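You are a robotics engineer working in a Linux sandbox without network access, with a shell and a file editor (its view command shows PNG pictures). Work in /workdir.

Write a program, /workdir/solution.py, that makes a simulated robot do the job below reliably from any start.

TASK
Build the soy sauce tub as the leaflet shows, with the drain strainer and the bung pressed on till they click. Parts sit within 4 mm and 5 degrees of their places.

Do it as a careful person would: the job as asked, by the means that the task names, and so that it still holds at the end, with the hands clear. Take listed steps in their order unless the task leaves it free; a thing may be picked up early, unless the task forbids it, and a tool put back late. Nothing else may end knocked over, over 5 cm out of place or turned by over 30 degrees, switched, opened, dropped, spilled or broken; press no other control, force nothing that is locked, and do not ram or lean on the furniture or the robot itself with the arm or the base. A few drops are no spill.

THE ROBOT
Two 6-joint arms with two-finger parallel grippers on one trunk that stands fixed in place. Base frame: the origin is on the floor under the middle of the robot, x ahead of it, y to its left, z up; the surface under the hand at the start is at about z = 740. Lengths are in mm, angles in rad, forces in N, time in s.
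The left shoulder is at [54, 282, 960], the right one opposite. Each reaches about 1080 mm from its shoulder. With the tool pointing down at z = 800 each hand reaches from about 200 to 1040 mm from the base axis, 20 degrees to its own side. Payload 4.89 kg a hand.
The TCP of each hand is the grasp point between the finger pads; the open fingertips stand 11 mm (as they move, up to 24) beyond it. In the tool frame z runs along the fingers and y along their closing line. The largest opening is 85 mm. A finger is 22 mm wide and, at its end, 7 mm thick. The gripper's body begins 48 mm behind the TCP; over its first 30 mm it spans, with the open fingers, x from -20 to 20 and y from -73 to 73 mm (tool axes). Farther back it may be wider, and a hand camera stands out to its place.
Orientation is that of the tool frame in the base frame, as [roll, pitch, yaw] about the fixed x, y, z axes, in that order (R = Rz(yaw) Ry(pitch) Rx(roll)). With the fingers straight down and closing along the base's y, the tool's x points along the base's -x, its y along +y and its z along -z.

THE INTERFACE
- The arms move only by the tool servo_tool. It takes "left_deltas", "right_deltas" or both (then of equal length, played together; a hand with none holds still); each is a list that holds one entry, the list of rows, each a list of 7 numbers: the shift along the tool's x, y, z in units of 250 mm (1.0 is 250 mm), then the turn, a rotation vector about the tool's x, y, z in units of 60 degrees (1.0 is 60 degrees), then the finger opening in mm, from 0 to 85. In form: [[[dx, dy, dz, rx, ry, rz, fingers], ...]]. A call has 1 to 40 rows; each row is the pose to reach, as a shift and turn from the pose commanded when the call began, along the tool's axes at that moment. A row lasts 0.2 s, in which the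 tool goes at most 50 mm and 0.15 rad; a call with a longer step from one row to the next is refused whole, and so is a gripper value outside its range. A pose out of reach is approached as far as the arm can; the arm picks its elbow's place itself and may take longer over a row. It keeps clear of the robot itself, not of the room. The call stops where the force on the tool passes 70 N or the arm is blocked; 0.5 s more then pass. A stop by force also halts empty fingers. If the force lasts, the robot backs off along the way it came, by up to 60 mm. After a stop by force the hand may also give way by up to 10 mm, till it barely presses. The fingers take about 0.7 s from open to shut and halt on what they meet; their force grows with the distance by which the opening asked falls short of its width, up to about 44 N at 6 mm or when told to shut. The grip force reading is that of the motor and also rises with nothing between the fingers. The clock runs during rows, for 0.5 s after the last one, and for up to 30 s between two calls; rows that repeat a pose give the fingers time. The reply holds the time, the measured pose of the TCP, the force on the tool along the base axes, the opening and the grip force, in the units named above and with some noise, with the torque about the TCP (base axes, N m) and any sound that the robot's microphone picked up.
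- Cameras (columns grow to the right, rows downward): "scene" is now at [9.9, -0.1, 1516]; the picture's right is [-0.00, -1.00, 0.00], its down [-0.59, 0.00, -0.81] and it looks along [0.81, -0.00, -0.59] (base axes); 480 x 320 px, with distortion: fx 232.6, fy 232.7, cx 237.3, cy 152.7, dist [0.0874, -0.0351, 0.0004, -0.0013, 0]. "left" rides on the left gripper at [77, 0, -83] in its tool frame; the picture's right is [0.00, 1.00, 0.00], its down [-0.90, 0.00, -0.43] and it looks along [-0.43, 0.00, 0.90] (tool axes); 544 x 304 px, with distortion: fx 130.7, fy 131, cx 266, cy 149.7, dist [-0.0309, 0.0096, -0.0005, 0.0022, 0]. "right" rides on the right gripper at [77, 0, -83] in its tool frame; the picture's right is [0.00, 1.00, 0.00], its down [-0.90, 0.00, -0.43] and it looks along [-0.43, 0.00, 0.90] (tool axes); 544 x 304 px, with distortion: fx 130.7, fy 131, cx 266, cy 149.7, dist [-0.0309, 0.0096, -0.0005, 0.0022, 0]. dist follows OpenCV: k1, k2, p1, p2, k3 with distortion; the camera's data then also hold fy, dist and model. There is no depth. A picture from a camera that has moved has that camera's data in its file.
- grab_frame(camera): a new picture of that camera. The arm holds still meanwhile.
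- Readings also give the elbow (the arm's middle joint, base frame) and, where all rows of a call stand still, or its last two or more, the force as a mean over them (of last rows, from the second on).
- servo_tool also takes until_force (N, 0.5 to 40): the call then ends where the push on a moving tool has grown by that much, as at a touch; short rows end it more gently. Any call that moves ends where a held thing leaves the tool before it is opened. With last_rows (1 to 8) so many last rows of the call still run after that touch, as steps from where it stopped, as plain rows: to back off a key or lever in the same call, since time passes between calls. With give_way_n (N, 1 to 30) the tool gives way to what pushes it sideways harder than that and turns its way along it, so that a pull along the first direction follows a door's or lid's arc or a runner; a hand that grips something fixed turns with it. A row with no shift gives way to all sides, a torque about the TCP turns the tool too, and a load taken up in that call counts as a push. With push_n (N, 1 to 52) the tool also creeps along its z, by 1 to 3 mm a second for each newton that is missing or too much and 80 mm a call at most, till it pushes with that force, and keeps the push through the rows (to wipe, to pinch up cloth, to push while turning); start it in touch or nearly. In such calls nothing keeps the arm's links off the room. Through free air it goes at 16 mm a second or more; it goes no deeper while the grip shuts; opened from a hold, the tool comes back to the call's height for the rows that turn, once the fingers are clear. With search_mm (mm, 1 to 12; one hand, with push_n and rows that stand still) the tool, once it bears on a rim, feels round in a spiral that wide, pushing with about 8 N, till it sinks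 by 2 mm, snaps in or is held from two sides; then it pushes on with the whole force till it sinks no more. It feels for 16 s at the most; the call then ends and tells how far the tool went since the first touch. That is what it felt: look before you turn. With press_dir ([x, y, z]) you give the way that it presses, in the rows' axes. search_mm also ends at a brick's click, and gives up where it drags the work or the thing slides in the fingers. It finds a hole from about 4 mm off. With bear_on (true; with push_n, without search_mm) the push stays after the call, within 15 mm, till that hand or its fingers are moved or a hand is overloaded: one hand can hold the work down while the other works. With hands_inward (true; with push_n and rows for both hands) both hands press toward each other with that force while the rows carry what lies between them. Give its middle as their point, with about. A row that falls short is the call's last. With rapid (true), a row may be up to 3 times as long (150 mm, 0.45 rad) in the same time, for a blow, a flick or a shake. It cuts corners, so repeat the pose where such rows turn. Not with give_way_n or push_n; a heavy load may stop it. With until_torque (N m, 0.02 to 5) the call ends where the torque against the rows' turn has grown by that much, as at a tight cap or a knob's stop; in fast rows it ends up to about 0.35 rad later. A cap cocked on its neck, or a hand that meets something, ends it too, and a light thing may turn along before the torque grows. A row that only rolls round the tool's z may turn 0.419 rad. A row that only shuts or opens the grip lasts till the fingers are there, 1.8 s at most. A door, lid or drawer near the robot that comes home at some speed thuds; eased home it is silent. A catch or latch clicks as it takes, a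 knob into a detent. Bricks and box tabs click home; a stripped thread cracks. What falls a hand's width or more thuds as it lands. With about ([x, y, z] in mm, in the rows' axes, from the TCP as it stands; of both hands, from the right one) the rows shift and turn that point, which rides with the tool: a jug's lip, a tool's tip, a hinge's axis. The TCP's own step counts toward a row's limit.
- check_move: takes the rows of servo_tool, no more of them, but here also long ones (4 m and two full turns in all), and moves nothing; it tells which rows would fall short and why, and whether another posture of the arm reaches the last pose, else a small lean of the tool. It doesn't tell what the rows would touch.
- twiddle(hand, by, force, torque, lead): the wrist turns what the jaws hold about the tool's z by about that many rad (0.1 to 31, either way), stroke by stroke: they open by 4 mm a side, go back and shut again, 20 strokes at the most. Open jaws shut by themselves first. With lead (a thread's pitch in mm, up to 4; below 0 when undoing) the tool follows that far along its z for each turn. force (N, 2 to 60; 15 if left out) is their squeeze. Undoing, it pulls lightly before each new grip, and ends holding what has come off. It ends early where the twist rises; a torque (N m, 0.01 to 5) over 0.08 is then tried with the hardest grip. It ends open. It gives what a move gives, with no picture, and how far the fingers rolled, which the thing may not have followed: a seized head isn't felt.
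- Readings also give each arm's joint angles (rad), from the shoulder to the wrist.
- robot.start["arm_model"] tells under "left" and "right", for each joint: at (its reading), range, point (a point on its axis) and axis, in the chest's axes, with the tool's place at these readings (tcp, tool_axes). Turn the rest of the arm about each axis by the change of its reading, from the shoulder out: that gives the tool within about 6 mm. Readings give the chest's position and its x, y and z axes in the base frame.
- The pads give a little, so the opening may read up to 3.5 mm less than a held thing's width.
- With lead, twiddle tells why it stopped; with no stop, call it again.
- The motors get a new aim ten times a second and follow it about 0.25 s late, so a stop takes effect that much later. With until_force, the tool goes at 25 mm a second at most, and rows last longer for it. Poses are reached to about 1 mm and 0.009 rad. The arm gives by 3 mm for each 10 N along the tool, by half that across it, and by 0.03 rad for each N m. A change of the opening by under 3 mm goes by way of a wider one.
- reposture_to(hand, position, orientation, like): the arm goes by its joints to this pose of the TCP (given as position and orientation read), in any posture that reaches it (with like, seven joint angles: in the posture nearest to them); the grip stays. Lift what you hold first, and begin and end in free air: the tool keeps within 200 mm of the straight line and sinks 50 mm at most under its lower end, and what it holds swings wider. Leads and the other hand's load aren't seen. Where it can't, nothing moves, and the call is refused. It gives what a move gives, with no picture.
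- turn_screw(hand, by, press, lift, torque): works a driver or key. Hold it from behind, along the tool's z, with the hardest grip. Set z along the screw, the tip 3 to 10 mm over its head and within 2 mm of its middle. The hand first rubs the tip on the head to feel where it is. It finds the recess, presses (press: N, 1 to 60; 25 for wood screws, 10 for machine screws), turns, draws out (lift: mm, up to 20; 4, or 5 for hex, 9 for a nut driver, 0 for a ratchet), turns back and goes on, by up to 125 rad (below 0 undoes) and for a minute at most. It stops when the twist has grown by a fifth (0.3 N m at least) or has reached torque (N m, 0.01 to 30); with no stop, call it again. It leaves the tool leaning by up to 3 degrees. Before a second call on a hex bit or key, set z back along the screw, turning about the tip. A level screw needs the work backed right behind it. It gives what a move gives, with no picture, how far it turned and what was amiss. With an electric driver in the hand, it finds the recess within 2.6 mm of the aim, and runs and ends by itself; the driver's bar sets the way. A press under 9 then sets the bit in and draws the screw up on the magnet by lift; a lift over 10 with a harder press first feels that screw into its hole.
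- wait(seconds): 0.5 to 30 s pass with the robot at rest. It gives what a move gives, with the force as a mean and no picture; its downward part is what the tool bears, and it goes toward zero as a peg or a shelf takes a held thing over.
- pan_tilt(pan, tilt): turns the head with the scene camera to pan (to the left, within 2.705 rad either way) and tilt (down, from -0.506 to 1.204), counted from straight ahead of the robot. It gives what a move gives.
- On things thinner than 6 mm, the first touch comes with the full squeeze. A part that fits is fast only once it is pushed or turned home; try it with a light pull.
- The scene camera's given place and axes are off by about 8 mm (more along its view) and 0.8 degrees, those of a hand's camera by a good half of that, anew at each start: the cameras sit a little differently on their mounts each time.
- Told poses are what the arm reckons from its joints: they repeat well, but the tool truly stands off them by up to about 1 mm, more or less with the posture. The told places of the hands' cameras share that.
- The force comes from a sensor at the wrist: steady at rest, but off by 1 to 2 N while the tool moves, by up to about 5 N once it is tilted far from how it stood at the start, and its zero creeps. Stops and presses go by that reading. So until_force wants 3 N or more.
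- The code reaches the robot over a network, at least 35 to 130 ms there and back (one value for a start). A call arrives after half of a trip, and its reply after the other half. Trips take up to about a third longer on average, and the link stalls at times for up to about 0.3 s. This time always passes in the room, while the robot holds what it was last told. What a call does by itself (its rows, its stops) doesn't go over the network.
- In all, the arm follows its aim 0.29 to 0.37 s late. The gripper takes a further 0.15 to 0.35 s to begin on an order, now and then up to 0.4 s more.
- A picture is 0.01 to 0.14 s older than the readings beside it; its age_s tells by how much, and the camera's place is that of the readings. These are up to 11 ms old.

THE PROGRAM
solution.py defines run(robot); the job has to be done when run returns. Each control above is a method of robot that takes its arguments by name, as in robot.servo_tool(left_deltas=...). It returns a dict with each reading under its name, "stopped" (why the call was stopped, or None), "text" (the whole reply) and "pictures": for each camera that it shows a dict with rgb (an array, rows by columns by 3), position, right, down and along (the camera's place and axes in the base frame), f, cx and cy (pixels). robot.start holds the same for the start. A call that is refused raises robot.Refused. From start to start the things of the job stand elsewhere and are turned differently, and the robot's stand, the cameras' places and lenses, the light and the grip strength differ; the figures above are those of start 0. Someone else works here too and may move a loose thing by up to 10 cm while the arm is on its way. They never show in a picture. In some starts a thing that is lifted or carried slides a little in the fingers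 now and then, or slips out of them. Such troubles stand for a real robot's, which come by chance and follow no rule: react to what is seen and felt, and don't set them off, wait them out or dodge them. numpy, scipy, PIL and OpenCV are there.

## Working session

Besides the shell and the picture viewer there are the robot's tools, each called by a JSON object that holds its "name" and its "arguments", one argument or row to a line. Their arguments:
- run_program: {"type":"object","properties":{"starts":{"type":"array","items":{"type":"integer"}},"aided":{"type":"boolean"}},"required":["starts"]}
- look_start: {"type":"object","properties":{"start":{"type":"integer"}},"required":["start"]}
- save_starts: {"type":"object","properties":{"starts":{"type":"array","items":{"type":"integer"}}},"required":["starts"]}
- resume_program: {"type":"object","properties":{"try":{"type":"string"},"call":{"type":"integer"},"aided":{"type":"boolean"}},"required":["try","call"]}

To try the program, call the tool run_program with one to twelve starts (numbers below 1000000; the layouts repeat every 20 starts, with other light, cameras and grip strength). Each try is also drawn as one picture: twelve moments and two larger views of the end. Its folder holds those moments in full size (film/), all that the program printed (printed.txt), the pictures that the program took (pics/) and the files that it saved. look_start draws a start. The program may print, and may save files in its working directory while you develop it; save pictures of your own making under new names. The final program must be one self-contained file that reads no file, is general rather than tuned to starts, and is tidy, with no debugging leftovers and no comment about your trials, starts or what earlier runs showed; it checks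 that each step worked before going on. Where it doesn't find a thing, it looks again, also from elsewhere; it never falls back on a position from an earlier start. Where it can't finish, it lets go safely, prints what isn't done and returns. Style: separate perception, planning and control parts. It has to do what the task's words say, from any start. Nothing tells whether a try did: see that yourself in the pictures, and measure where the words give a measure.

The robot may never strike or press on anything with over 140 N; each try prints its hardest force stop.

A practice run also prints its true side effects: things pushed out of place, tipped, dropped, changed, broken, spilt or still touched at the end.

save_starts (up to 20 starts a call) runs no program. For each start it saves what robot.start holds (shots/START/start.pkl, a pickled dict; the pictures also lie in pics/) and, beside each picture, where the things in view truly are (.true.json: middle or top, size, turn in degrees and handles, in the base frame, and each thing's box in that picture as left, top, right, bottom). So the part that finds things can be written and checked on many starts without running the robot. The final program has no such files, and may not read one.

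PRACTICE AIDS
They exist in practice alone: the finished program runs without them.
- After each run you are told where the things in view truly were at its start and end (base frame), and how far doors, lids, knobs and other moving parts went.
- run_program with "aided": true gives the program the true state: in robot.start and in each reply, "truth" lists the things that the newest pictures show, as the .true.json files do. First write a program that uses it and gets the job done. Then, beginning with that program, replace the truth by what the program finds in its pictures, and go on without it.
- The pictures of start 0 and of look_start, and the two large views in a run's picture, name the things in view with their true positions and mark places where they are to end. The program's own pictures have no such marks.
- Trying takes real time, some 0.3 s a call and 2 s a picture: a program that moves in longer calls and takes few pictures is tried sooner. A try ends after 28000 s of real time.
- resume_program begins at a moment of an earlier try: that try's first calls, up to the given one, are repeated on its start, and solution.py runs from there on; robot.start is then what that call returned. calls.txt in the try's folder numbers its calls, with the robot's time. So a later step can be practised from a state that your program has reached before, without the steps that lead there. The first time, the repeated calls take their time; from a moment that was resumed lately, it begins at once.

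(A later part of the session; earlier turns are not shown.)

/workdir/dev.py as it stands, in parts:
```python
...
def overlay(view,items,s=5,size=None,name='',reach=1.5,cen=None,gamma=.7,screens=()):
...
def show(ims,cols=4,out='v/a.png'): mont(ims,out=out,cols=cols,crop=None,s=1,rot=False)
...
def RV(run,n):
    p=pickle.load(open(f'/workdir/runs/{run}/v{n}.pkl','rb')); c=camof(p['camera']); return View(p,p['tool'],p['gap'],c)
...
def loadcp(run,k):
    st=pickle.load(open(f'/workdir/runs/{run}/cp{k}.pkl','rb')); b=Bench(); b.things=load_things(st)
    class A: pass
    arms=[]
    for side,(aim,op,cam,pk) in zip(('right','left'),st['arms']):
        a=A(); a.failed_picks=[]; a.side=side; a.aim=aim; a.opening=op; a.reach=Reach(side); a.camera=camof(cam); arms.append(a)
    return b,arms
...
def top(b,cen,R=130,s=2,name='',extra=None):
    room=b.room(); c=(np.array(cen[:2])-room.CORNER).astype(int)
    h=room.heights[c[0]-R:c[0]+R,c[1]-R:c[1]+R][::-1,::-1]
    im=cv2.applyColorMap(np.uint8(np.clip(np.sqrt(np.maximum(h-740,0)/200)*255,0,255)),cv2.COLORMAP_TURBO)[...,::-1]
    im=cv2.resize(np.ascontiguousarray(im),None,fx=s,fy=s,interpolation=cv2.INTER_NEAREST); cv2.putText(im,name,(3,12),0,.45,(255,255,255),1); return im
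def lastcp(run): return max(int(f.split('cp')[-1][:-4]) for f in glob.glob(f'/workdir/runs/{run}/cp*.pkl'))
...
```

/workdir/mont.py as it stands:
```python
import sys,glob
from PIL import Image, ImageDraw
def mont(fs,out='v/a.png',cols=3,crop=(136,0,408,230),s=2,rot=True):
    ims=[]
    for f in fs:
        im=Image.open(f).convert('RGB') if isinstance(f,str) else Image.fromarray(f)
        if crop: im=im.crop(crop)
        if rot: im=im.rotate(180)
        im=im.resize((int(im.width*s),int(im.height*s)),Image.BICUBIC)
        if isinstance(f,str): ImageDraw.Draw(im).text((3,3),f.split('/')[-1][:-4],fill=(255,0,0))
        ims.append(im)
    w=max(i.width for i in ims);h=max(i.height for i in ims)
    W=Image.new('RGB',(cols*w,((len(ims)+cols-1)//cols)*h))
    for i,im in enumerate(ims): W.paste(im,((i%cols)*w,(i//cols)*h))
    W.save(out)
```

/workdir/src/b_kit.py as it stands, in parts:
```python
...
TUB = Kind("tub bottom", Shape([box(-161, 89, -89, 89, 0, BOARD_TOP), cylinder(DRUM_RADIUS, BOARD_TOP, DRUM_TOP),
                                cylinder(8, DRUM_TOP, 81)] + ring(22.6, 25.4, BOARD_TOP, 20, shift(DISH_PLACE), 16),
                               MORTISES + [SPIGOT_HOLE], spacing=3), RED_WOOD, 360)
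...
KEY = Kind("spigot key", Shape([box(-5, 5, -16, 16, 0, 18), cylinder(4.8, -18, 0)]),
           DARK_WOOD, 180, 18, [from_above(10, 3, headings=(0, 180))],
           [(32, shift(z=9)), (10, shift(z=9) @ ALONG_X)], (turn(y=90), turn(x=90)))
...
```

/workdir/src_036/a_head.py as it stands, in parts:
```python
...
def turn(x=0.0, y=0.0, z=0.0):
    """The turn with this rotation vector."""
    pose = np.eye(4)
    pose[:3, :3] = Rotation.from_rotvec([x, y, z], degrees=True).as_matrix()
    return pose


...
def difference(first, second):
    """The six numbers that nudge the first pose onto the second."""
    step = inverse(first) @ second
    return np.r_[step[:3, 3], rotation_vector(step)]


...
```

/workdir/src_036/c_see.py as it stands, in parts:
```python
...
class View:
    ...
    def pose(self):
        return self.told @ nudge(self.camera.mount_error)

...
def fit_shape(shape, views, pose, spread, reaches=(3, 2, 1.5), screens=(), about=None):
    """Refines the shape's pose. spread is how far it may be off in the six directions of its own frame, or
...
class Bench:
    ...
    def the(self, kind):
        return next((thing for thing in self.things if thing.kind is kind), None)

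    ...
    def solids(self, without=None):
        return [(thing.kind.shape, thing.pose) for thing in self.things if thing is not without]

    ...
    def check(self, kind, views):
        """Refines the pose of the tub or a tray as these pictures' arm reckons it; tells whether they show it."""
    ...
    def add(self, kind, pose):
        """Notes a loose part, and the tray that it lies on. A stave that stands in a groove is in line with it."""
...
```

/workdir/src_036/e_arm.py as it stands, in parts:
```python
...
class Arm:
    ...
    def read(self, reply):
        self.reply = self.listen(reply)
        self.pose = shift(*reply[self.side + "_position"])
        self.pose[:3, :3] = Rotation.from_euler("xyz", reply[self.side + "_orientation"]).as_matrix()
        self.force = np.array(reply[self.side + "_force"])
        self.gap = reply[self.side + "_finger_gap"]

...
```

```bash
cd /workdir; cat > x/hov.py <<'E'
import glob,re,collections
d=collections.defaultdict(list)
for f in sorted(glob.glob('runs/02[56]*/log.txt')+glob.glob('runs/03*/log.txt')):
    seen=set(); name=None
    for l in open(f):
        if l.startswith('== '):
            name=re.match(r'== (.*?) (left|right)',l).group(1)
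        m=re.match(r'before pick (\S+) (\d+) \[(.*)\]',l)
        if m and name and not name.startswith(('stave','a groove','the table')) and name not in seen:
            seen.add(name); d[name].append((float(m.group(1)),f[5:16]))
for k,v in d.items(): print(k,len(v),[x for x in sorted(v)[:7]])
E
python x/hov.py; grep -n "def clash" -A14 src/c_see.py; grep -n "^class Hunt" -A75 src/c_see.py
```

```text
drain strainer 42 [(0.38, '025_start30'), (0.43, '026_start47'), (0.47, '025_start36'), (0.49, '033_start60'), (0.68, '026_start38'), (0.7, '025_start31'), (0.7, '037_start47')]
drip dish 42 [(0.57, '026_start38'), (0.66, '026_start47'), (0.68, '025_start33'), (0.73, '037_start49'), (0.74, '033_start65'), (0.74, '037_start47'), (0.77, '026_start42')]
spigot 42 [(0.84, '026_start39'), (0.85, '026_start47'), (0.85, '033_start60'), (0.85, '033_start67'), (0.87, '037_start41'), (0.87, '037_start47'), (0.88, '025_start28')]
spigot key 42 [(0.38, '033_start66'), (0.59, '037_start44'), (0.68, '033_start58'), (0.68, '037_start43'), (0.68, '037_start47'), (0.71, '032_start45'), (0.72, '033_start65')]
broad hoop 40 [(0.27, '032_start50'), (0.63, '037_start44'), (0.66, '037_start43'), (0.68, '026_start44'), (0.68, '033_start66'), (0.7, '025_start28'), (0.72, '025_start31')]
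narrow hoop 40 [(0.2, '033_start65'), (0.58, '025_start29'), (0.65, '026_start47'), (0.67, '026_start44'), (0.68, '033_start66'), (0.69, '026_start38'), (0.69, '037_start44')]
lid 40 [(0.29, '026_start46'), (0.48, '026_start38'), (0.55, '037_start43'), (0.59, '037_start44'), (0.62, '026_start39'), (0.65, '026_start41'), (0.69, '037_start41')]
bung 39 [(0.84, '026_start44'), (0.85, '025_start29'), (0.86, '025_start37'), (0.87, '026_start42'), (0.87, '033_start65'), (0.88, '033_start61'), (0.88, '037_start42')]
319:def clash(kind, pose, shape, other_pose):
320-    """Whether the part would share room with the other shape."""
321-    if np.linalg.norm(pose[:3, 3] - other_pose[:3, 3]) > kind.shape.radius + shape.radius:
322-        return False
323-    step = inverse(other_pose) @ pose
324-    for body, points in ((shape, apply(step, kind.core)), (kind.shape, apply(inverse(step), shape.points[::4]))):
325-        if np.mean(np.max([block.depth(points) for block in body.blocks], 0) > -1) > 0.2:
326-            return True
327-    return False
328-
329-
330-def examine(kind, pose, views, screens, spread=(3, 3, 0.3, 0, 0, 4), trust=0.0):
331-    """Fits the part to the pictures near that pose; spread is about its middle, along level axes that share its
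332-    heading. Of the support, no more than the share `trust` counts where the colour is wrong."""
333-    about = upright(*apply(pose, kind.middle), heading(pose))
437:class Hunt:
438-    """The search for a part that may lie in any way."""
439-
440-    def __init__(self, kind, views, bench):
441-        self.kind, self.views, self.room, self.solids = kind, views, bench.room(), bench.solids()
442-        self.clues = [Clues(view, kind.colour, bench.things) for view in views]
443-        self.random = np.random.default_rng(len(views))
444-        self.body, self.skin = scattered(kind.core, 20), scattered(kind.skin, 60)
445-        self.edge_points = self.random.permutation(np.flatnonzero(~kind.shape.smooth))[:90]
446-
447-    def odds(self, poses, points):
448-        odds, seen = np.sum([clue.colour_odds(poses, points) for clue in self.clues], 0)
449-        return (odds - 0.3) / (seen + 1)
450-
451-    def gaps(self, poses):
452-        """How high the part would float in these poses."""
453-        return self.room.spare(apply_all(poses, self.skin), -2).min(1)
454-
455-    def scores(self, poses):
456-        match, seen = np.sum([clue.edge_match(poses, self.kind.shape, self.edge_points) for clue in self.clues], 0)
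457-        gaps = self.gaps(poses)
458-        return (self.odds(poses, self.body).mean(1) + 2 * match / (seen + 30)
459-                - np.clip(np.maximum(gaps - 5, -3 - gaps) / 40, 0, 1))
460-
461-    def settled(self, poses, share):
462-        some = self.random.random(len(poses)) < share
463-        poses[some, 2, 3] -= self.gaps(poses[some])
464-        return poses
465-
466-    def draw(self, area, count):
467-        """Random poses, most of them about level, in which the part covers a spot that has its colour."""
468-        random = self.random
469-        spots = np.mgrid[area[0]:area[1]:4, area[2]:area[3]:4, :1].reshape(3, -1).T.astype(float)
470-        spots[:, 2] = -self.room.spare(spots, -2)
471-        spots = np.vstack([spots + (0, 0, height) for height in (5, 14, 28, 50, 80)
472-                           if height < self.kind.shape.radius + 15])
473-        weights = np.exp(5 * self.odds(np.eye(4)[None], spots)[0])
474-        turns = (Rotation.from_rotvec(random.normal(0, (1, 1, 0), (count, 3)) * random.choice((0, 0.25, 1), (count, 1)))
475-                 * Rotation.from_rotvec(random.normal(0, (0, 0, 10), (count, 3)))
476-                 * Rotation.create_group("O")[random.integers(24, size=count)])
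477-        poses = np.tile(np.eye(4), (count, 1, 1))
478-        poses[:, :3, :3] = turns.as_matrix()
479-        poses[:, :3, 3] = (random.choice(spots, count, p=weights / weights.sum())
480-                           - turns.apply(random.choice(self.body, count)))
481-        return self.settled(poses, 0.8)
482-
483-    def climb(self, poses):
484-        """Lets ever fewer of the poses try ever smaller random steps; gives the last ones, best first."""
485-        scores, middle = self.scores(poses), self.kind.middle
486-        radius = np.linalg.norm(self.skin - middle, axis=1).max()
487-        for keep, step in zip((2000, 1200, 700, 400, 250, 150, 100, 80, 60), (8, 8, 6, 5, 4, 3, 2, 1.5, 1)):
488-            order = np.argsort(-scores)[:keep]
489-            poses, scores = poses[order], scores[order]
490-            for _ in range(max(4, 3000 // keep)):
491-                sizes = step * self.random.normal(0, 1, (keep, 6)) * (self.random.random((keep, 6)) < 0.5)
492-                moved = poses.copy()
493-                moved[:, :3, :3] = Rotation.from_rotvec(sizes[:, 3:] / radius).as_matrix() @ poses[:, :3, :3]
494-                moved[:, :3, 3] += sizes[:, :3] + (poses - moved)[:, :3, :3] @ middle
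495-                tried = self.scores(self.settled(moved, 0.4))
496-                poses[tried > scores], scores = moved[tried > scores], np.maximum(scores, tried)
497-        return poses[np.argsort(-scores)]
498-
499-    def best(self, area):
500-        """The best fit within the area, of the likeliest poses and of those that look much like them."""
501-        kind, poses, guesses = self.kind, self.draw(area, 40000), []
502-        for pose in self.climb(poses[np.argsort(-self.odds(poses, self.body).mean(1))[:4000]]):
503-            if len(guesses) < 3 * len(kind.flips) and not any(kind.is_alike(pose, guess, 6, 20) for guess in guesses):
504-                guesses += [pose @ flip for flip in kind.flips]
505-        fits = [fit_shape(kind.shape, nearest_views(self.views, middle, 4), pose, (3, 3, 3, 6, 6, 6), (3, 2, 1.5, 1.5),
506-                          self.solids, shift(*middle)) for pose in guesses for middle in [apply(pose, kind.middle)]]
507-        scores = self.scores(np.array([fit.pose for fit in fits]))
508-        merits = scores / 2 + [fit.support for fit in fits]
509-        self.log = [(merits[k], scores[k], fits[k].support, fits[k].pose) for k in np.argsort(-merits)]
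510-        best = np.argmax(merits)
511-        return Fit(fits[best].pose, fits[best].support * np.clip(scores[best] / 0.7, 0, 1))
512-
```

```bash
cd /workdir; for r in 025_start30 026_start47 025_start36 033_start60; do echo "-- $r"; grep -E "found drain" runs/$r/log.txt; grep -A14 -m1 "^== drain" runs/$r/log.txt | grep -v "  view" | sed -E 's/ +/ /g' | cut -c1-130; done; echo; grep -A7 -m1 "^== lid" runs/026_start38/log.txt | grep -v "  view"; grep -A7 -m1 "^== drip" runs/026_start38/log.txt | grep -v "  view"; grep -h "searched drain" runs/0[23]*/log.txt | awk '{print $4}' | sort | tr '\n' ' '; sed -n 330,345p src/c_see.py
```

```text
-- 025_start30
found drain strainer 0.68
== drain strainer right [ 903.9 -411.8] 10.00 36 26.40
before pick 0.38 106 [ 0.6 0.2 -0. 0. 0. 0. ]
follow tub bottom [76.9 72.8 27.3 36.7 34.7] [-2.9 1. 0.4 0. 0. 0.3]
follow hoop tray [80.9 77.7 72.9 56.5 56.7] [-0.6 1. -0.6 0. 0. 0.2]
identify drain strainer free 0.64 [ 919.5 -365.3 764.5] 6.08 hints [ 5. 28. 60.9]
identify drain strainer free 0.70 [ 921. -365.3 762.8] 6.18 hints [ 0. 37.6 71.5 71.4]
-- 026_start47
found drain strainer 0.70
== drain strainer right [ 901.5 -413. ] 10.00 36 26.90
before pick 0.43 133 [-1. 0.8 -0. 0. 0. -0.2]
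PICK FAILED [ 0.2 -0.7 20.7] [-0.1 1.4 2.4]
follow tub bottom [78.4 73.7 31.2 43.5 44.5] [-1.4 2.8 -0.5 0. 0. 0.1]
follow hoop tray [88.8 82.6 70.6 54.1 61.2] [-0.4 1. 0.2 0. 0. 0.4]
identify drain strainer free 0.70 [ 894.2 -442.8 765.3] 14.57 hints [ 5.1 37.5]
-- 025_start36
found drain strainer 0.57
== drain strainer right [ 762.1 -370.5] 35.00 36 26.60
before pick 0.47 98 [ 2.5 -0.3 0. 0. 0. 0.1]
gripped 0.00 [0.4 0. 0.6] [-1.3 0. 0.1]
PICK FAILED [0.4 0. 0.6] [-1. -0.2 0.1]
follow tub bottom [75.6 68.2 33.3 31. 34.4] [0.2 2.2 0.1 0. 0. 0.1]
follow hoop tray [92.2 84.8 63.1 60.5 51.9] [-0.3 0.1 -0.5 0. 0. -0.1]
identify drain strainer free 0.84 [ 901.4 -413.3 765.2] 3.73 hints [ 3.2 32.9 82.9]
-- 033_start60
found drain strainer 0.71
== drain strainer right [ 903.4 -403. ] 10.00 36 27.40
before pick 0.49 105 [-0.4 1.1 -0. 0. 0. -0.2]
follow tub bottom [41.8 84.5 80.4 33.1 25.4 21.3] [-1.3 3.1 0.5 0. 0. -0. ]
follow hoop tray [93.8 89.4 84.4 56.9 54.1 50.1] [ 0. 0.2 -1.2 0. 0. 0. ]
identify drain strainer free 0.61 [ 906.3 -353.6 765.3] 16.41 hints [ 3.2 21.1 54.3]
identify drain strainer free 0.68 [ 907. -352.9 763.2] 3.46 hints [ 0. 21.5 59.6 59.7]

== lid left [698.1 298.6] 25.00 12 620.50
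before pick 0.48 353 [ 1.3 -0.5  0.1  0.   0.   0.3]
gripped 12.00 [0.4 0.2 0.2] [-0.9  0.6  0.3]
lifted True 19.30 [-2.1  1.7 -1.1]
in hand 0.56 [ 0.   0.2  1.3 -1.5 -0.9 -0.2]
SLID? 0.56 [ 0.   0.2  1.3 -1.5 -0.9 -0.2]
== drip dish left [736.5 137.9] 0.00 48 69.10
before pick 0.57 152 [ 2.1 -1.8  0.1  0.   0.   0. ]
gripped 47.20 [0.1 0.3 0.6] [ 0.  -0.2  0.4]
lifted True 19.23 [-0.6  0.4 -0.4]
in hand 0.75 [-0.3  0.4  2.3 -0.4 -0.7  0. ]
tub 0.46 [-0.2  1.3  0.1 -0.   0.2  0.4]
0.33 0.39 0.41 0.48 0.48 0.54 0.55 0.57 0.57 0.58 0.63 0.63 0.65 0.68 0.71 0.72 0.82 def examine(kind, pose, views, screens, spread=(3, 3, 0.3, 0, 0, 4), trust=0.0):
    """Fits the part to the pictures near that pose; spread is about its middle, along level axes that share its
    heading. Of the support, no more than the share `trust` counts where the colour is wrong."""
    about = upright(*apply(pose, kind.middle), heading(pose))
    fit = fit_shape(kind.shape, views, pose, spread, screens=screens, about=about)
    fit.support *= min(1.0, trust + colour_match(kind, fit.pose, views, screens) / 0.6)
    return fit


def examine_held(kind, pose, view, screens, doubt, missed):
    """Fits a part that should be at that pose in the fingers, but may have slid, swivelled or drooped there.
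    doubt is 1 for a part that stood upright when it was gripped, more for others. A stave is sought only close
    by till it has missed its seat, since its long edges fit those of the others just as well."""
    pads, hangs, in_hand = view.tool @ PADS, kind in HOOPS, inverse(view.tool) @ pose
    spread = np.array([doubt, 0.3, 0.7 * doubt, 3 if hangs else 0.4, 0.6 * doubt, 0.5])
    best = fit_shape(kind.shape, [view], pose, spread, screens=screens, about=pads)
```

```bash
cd /workdir; sed -n 60,120p dev.py; cat x/cover.py; grep -n "^checkpoint 2[12] " runs/037_start47/log.txt
```

```text
    r=f'runs/011_start{st}'; S=[];C=[]; tubs=[]
    for side in ('right','left'):
        m=Camera(); c=[loadview(f,m) for f in sorted(glob.glob(f'{r}/{side}_c*.pkl'))]; tubs.append(calibrate(c,truetub(st)).pose)
        C+=c; S+=[loadview(f,m) for f in sorted(glob.glob(f'{r}/{side}_s*.pkl'))]
    return S,C,tubs
def camof(d):
    c=Camera(); c.__dict__.update(d)
    if 'colour_doubt' not in d: c.drum_colour=np.array([[1,.5,0],[0,1,-.25],[0,0,1]])@c.drum_colour; c.colour_doubt=np.zeros(3)
    return c
def RV(run,n):
    p=pickle.load(open(f'/workdir/runs/{run}/v{n}.pkl','rb')); c=camof(p['camera']); return View(p,p['tool'],p['gap'],c)
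def raw(view,cen,s=4,size=(400,400),name='',gamma=.7):
    c=view.project(np.array(cen,float)); M=np.array([[-s,0,s*c[0]+size[0]/2],[0,-s,s*c[1]+size[1]/2]])
    im=np.ascontiguousarray((255*np.clip(cv2.warpAffine(view.rgb,M,size,flags=cv2.INTER_CUBIC),0,1)**gamma).astype(np.uint8)); cv2.putText(im,name,(3,12),0,.45,(255,0,0),1); return im
note=lambda *a:None
def fitdims(make,views,x0,spread,reaches=(3,2.5,2,1.5,1.5,1.2),poses=None):
    """make(x)->(shape,pose); poses: optional per-view frame"""
    from scipy.spatial import cKDTree
    x0=np.array(x0,float); x=x0.copy(); spread=np.array(spread,float); poses=poses or [np.eye(4)]*len(views)
    for reach in reaches:
        sh,po=make(x); E=[Edges(v,sh,P@po,reach) for v,P in zip(views,poses)]; W=apply(po,sh.points); D=[]
        for k in range(len(x)):
            s2,p2=make(x+1e-4*np.eye(len(x))[k]); W2=apply(p2,s2.points)
            d,j=cKDTree(W2).query(W); D.append((W2[j]-W)/1e-4*(d<1e-2)[:,None])
        D=np.array(D); xl=x.copy()
        def res(y):
            Wy=W+np.tensordot(y+x0-xl,D,1)
            return np.concatenate([np.sum((e.view.project(apply(P,Wy[e.index]))-e.found)*e.across,1) for e,P in zip(E,poses)])
        x=x0+solve(res,x-x0,spread,np.concatenate([e.weight for e in E]),.5*reach)
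    return x,np.mean(np.abs(res(x-x0))<.5)
def calviews(run):
    out=[];P=[]
    for ns in ((3,4,5,6),(11,12,13,14)):
        c=Camera(); V=[RV(run,n) for n in ns]
        for v in V: v.camera=c
        f=calibrate(V,truetub(int(run.split('start')[1]))); out+=V; P+=[f.pose]*4
    return out,P
def loadcp(run,k):
    st=pickle.load(open(f'/workdir/runs/{run}/cp{k}.pkl','rb')); b=Bench(); b.things=load_things(st)
    class A: pass
    arms=[]
    for side,(aim,op,cam,pk) in zip(('right','left'),st['arms']):
        a=A(); a.failed_picks=[]; a.side=side; a.aim=aim; a.opening=op; a.reach=Reach(side); a.camera=camof(cam); arms.append(a)
    return b,arms
def truth(run,n):
    t=pickle.load(open(f'/workdir/runs/{run}/v{n}.pkl','rb'))['truth']; return t['things'] if isinstance(t,dict) else t
def surveyed(run,nv=15):
    V=[RV(run,n) for n in range(nv)]
    for v in V[:7]: v.camera=V[7].camera if 0 else RV(run,[n for n in range(15,40) if pickle.load(open(f'/workdir/runs/{run}/v{n}.pkl','rb'))['side']=='right'][0]).camera
    cl=RV(run,[n for n in range(15,50) if pickle.load(open(f'/workdir/runs/{run}/v{n}.pkl','rb'))['side']=='left'][0]).camera
    for v in V[7:]: v.camera=cl
    b=Bench(); b.things.append(Thing(TUB,pickle.load(open(f'/workdir/runs/{run}/cp0.pkl','rb'))['tub'])); return b,V
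def top(b,cen,R=130,s=2,name='',extra=None):
    room=b.room(); c=(np.array(cen[:2])-room.CORNER).astype(int)
    h=room.heights[c[0]-R:c[0]+R,c[1]-R:c[1]+R][::-1,::-1]
    im=cv2.applyColorMap(np.uint8(np.clip(np.sqrt(np.maximum(h-740,0)/200)*255,0,255)),cv2.COLORMAP_TURBO)[...,::-1]
    im=cv2.resize(np.ascontiguousarray(im),None,fx=s,fy=s,interpolation=cv2.INTER_NEAREST); cv2.putText(im,name,(3,12),0,.45,(255,255,255),1); return im
def lastcp(run): return max(int(f.split('cp')[-1][:-4]) for f in glob.glob(f'/workdir/runs/{run}/cp*.pkl'))
def PV(run,name,camera,gap=85):
    d=json.load(open(f'/workdir/runs/{run}/pics/{name}.json')); d['rgb']=np.array(Image.open(f'/workdir/runs/{run}/pics/{name}.png').convert('RGB'))
    v=View(d,np.eye(4),gap,camera); v.tool=v.told@inverse(MOUNT); return v
"""how often is there no plan for a part that has come to rest somewhere?  cover.py seed count kind"""
import sys; args=sys.argv[1:]; __name__='x'; exec(open('/workdir/sim.py').read())
import pickle; SLOW=0
class A: pass
def arms_():
    out=[]
    for side in ('right','left'):
        a=A(); a.side=side; a.failed_picks=[]; a.reach=Reach(side); a.aim=shift(500,480*a.reach.sign,1020)@turn(y=180); out.append(a)
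    return out
def state(st,k):
    b=Bench(); b.things=oracle(st)
    for i,step in enumerate(LEAFLET[:k]):
        t=b.loose(step.kind)[0] if step.kind is not STAVE else min(b.loose(STAVE),key=lambda t:t.pose[1,3]+t.pose[0,3]/3)
        t.pose,t.step,t.on=step.base(b)@step.places[0],step,TUB
    return b
R={'stave':[turn(y=-90),turn(y=90)],'drain strainer':[turn(y=90),turn(y=180),turn()],'drip dish':[turn(y=180),turn(),turn()],'spigot':[turn(x=90),turn(x=180),turn()],'spigot key':[turn(y=90),turn(x=90)],
   'bung':[turn(y=90),turn(y=180)],'lid':[turn()],'broad hoop':[turn()],'narrow hoop':[turn()]}
AREAS={'stave':(700,950,-60,380),'drain strainer':(720,930,-440,-40),'drip dish':(660,790,-80,170),'spigot':(660,830,-430,-30),'spigot key':(650,800,-440,-30),'bung':(630,900,-100,200),'lid':(670,860,20,320),'broad hoop':(780,900,-290,-120),'narrow hoop':(680,860,-290,-120)}
def settle(room,kind,p,rng):
    skin=kind.skin
    def drop(p): return raised(p,-room.spare(apply(p,skin),0).min())
    p=drop(p); h=apply(p,kind.middle)[2]
    for n in range(500):
        s=(4,2,1,.5)[n*4//500]; m=apply(p,kind.middle)
        q=drop(shift(*m)@shift(*rng.normal(0,s*.25,2))@turn(*rng.normal(0,s,3)*(1,1,.3))@shift(*-m)@p); g=apply(q,kind.middle)[2]
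        if h-6<g<h-.02 or (g<h and n<250): p,h=q,g
    return p
def case(seed,name):
    rng=np.random.default_rng(seed)
    k=rng.choice([i for i,s in enumerate(LEAFLET) if s.kind.name==name]); step=LEAFLET[k]; b=state(rng.integers(20),k)
    t=b.loose(step.kind)[0] if step.kind is not STAVE else min(b.loose(STAVE),key=lambda t:t.pose[1,3]+t.pose[0,3]/3)
    room=b.room(t); t.on=None; a=AREAS[name]
    while True:
        p=upright(rng.uniform(*a[:2]),rng.uniform(*a[2:]),0,rng.uniform(0,360))@R[name][rng.integers(len(R[name]))]@shift(*-t.kind.middle)
        p=settle(room,t.kind,p,rng)
        if apply(p,t.kind.middle)[2]<(830 if name!='bung' else 960) and apply(p,t.kind.skin)[:,0].max()<972: break
    t.pose=p; b.things.remove(t); t=b.add(t.kind,p)
    return b,t,step
def chain(b,t,step):
    arms=arms_(); hops=''; slow=0
    for hop in range(8):
        t0=time.time(); c=plan_step(arms,b,step,[]); slow=max(slow,time.time()-t0)
        if c is not None and c.thing is not t:
            hops+='o'; c.thing.pose,c.thing.step,c.thing.on=c.step.base(b)@c.place,step,TUB; step=LEAFLET[LEAFLET.index(step)+1]
            while len(b.loose(STAVE))>1:
                o=next(x for x in b.loose(STAVE) if x is not t); o.pose,o.step,o.on=step.base(b)@step.places[0],step,TUB; step=LEAFLET[LEAFLET.index(step)+1]
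            continue
        if c is None:
            t0=time.time(); d=plan_drag(arms,b,t); slow=max(slow,time.time()-t0)
            if d is None: hops+='X'; break
            hops+='d(%d,%d;%d)'%(*d[2][:2],180-tilt(d[1])); t.pose=settle(b.room(t),t.kind,shift(*d[2])@t.pose,np.random.default_rng(0)); continue
        hops+='.' if c.step is step else 'g' if c.step.on else 't'
        if c.step is step: break
        p=c.step.base(b)@c.place; b.things.remove(t); t=b.add(t.kind,p if c.step.on else settle(b.room(),t.kind,p,np.random.default_rng(0)))
    return hops,slow
if args and args[0].isdigit():
  for name in args[2:]:
    for seed in (range(int(args[0]),int(args[0])+int(args[1])) if ',' not in args[1] else eval(args[1])):
        b,t,step=case(seed,name); m=t.middle; ti=tilt(t.pose)
        hops,slow=chain(b,t,step)
        print(name[:6],seed,step.name[-2:],'(%d,%d,%d) tilt %d'%(*m,ti),hops,'%.0fs'%slow,flush=True)

if args and args[0]=='rail':
  for x in (850.5,852,856,860,865,872,880):
   for face in (-90,90):
    b=state(16,15); t=b.loose(STAVE)[0]; t.pose=shift(x,256,750)@STAVE.resting(turn(z=90)@turn(y=face)); b.things.remove(t); t=b.add(STAVE,t.pose)
    print(x,face,chain(b,t,LEAFLET[15]),flush=True)
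414:checkpoint 21 call 392
446:checkpoint 22 call 432
```

```bash
cd /workdir; cat > x/v47.py <<'E'
import sys; sys.path.insert(0,'/workdir')
from dev import *
ims=[]
for run,k,c in (('037_start47',16,(820,40)),('037_start47',22,(820,40)),('037_start41',27,(780,120)),('037_start41',29,(780,120))):
    b,arms=loadcp(run,k); ims.append(top(b,c,R=200,s=1.5,name=f'{run} {k}'))
show(ims,cols=2)
E
python x/v47.py
```

```text
(no output)
```

View /workdir/v/a.png

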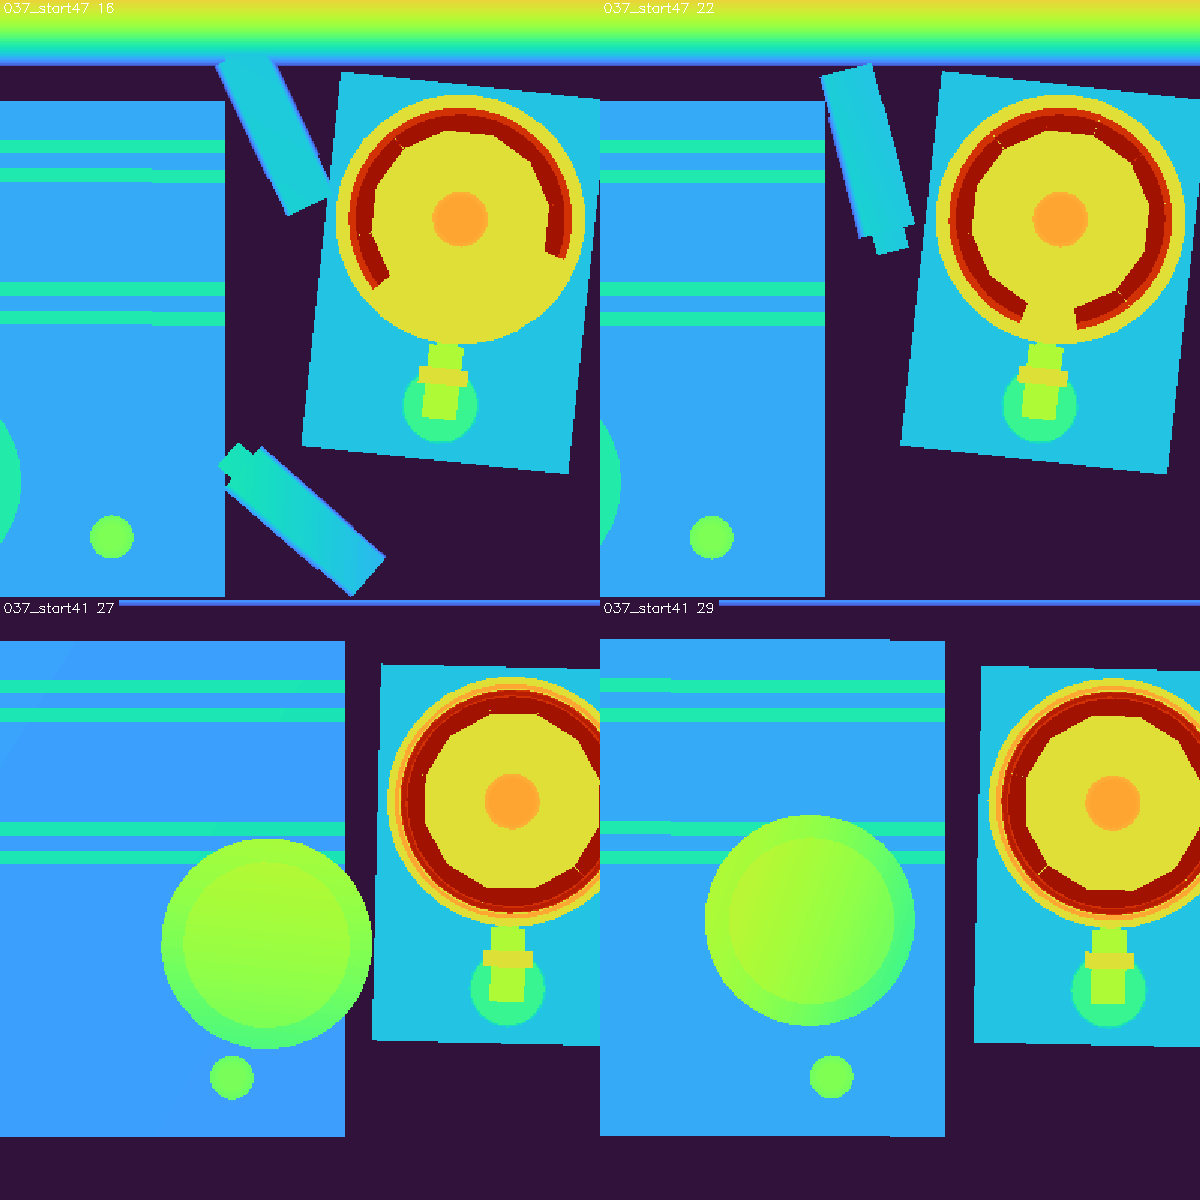

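```bash
cd /workdir; grep -B4 "after spigot key" runs/037_start43/log.txt | grep -E "view|after";  cat > x/k43.py <<'E'
import sys,re; sys.path.insert(0,'/workdir')
from dev import *
ims=[]
for run in ('037_start43','037_start47','037_start46','033_start67'):
    L=open(f'runs/{run}/log.txt').read().split('\n'); cp=None; v=None; todo=[]
    for l in L:
        if l.startswith('checkpoint'): cp=int(l.split()[1])
        if l.startswith('  view'): v=int(l.split()[1])
        if l.startswith('after spigot key'): todo.append((cp,v))
    for cp,v in todo:
        b,arms=loadcp(run,min(cp+1,lastcp(run)) if (cp,v)==todo[0] else cp); view=RV(run,v); b.check(TUB,[view]); key=b.the(KEY)
        out=[]
        for yaw in (-12,-8,-4,0,4,8,12):
            f=fit_shape(KEY.shape,[view],key.pose@turn(z=yaw),(1.5,1.5,1,1,1,2),(3,3,2,1.5),b.solids(key))
            out.append('%d:%.2f/%.1f'%(yaw,f.support,difference(key.pose,f.pose)[5]))
        print(run,v,*out)
        ims.append(overlay(view,[(KEY.shape,key.pose)],s=6,name=f'{run} {v}',screens=b.solids(key)))
show(ims,cols=3)
E
python x/k43.py
```

```text
  view 35 215.60
after spigot key 0.51 65 [ 1.4 -0.3 -0.7 -0.3  0.3 -2. ]
after lid 0.71 303 [-2.   1.6  0.4  0.3  0.7 -0.3]
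after narrow hoop 0.53 135 [ 0.4 -0.1 -0.2 -0.8  0.  -0. ]
  view 179 1241.80
after spigot key 0.79 77 [ 1.2  0.3 -1.9  0.4  1.2  7.8]
037_start43 35 -12:0.40/-7.9 -8:0.45/-5.0 -4:0.49/-3.2 0:0.51/-1.2 4:0.48/0.7 8:0.46/4.2 12:0.48/13.9
037_start43 179 -12:0.57/-7.7 -8:0.58/-4.5 -4:0.70/-0.1 0:0.77/3.9 4:0.79/6.4 8:0.83/9.0 12:0.82/11.4
037_start47 47 -12:0.49/-9.4 -8:0.48/-4.9 -4:0.51/-3.0 0:0.49/-0.6 4:0.55/1.9 8:0.52/3.5 12:0.42/13.2
037_start46 100 -12:0.74/-0.9 -8:0.77/-0.4 -4:0.80/0.1 0:0.82/0.4 4:0.83/0.8 8:0.82/1.2 12:0.46/9.9
033_start67 26 -12:0.16/-13.1 -8:0.42/-3.3 -4:0.52/-1.8 0:0.57/-0.6 4:0.45/1.1 8:0.34/5.5 12:0.43/7.5
033_start67 76 -12:0.74/-7.2 -8:0.73/-5.1 -4:0.77/-3.0 0:0.73/-0.2 4:0.72/2.0 8:0.68/5.0 12:0.54/10.5
```

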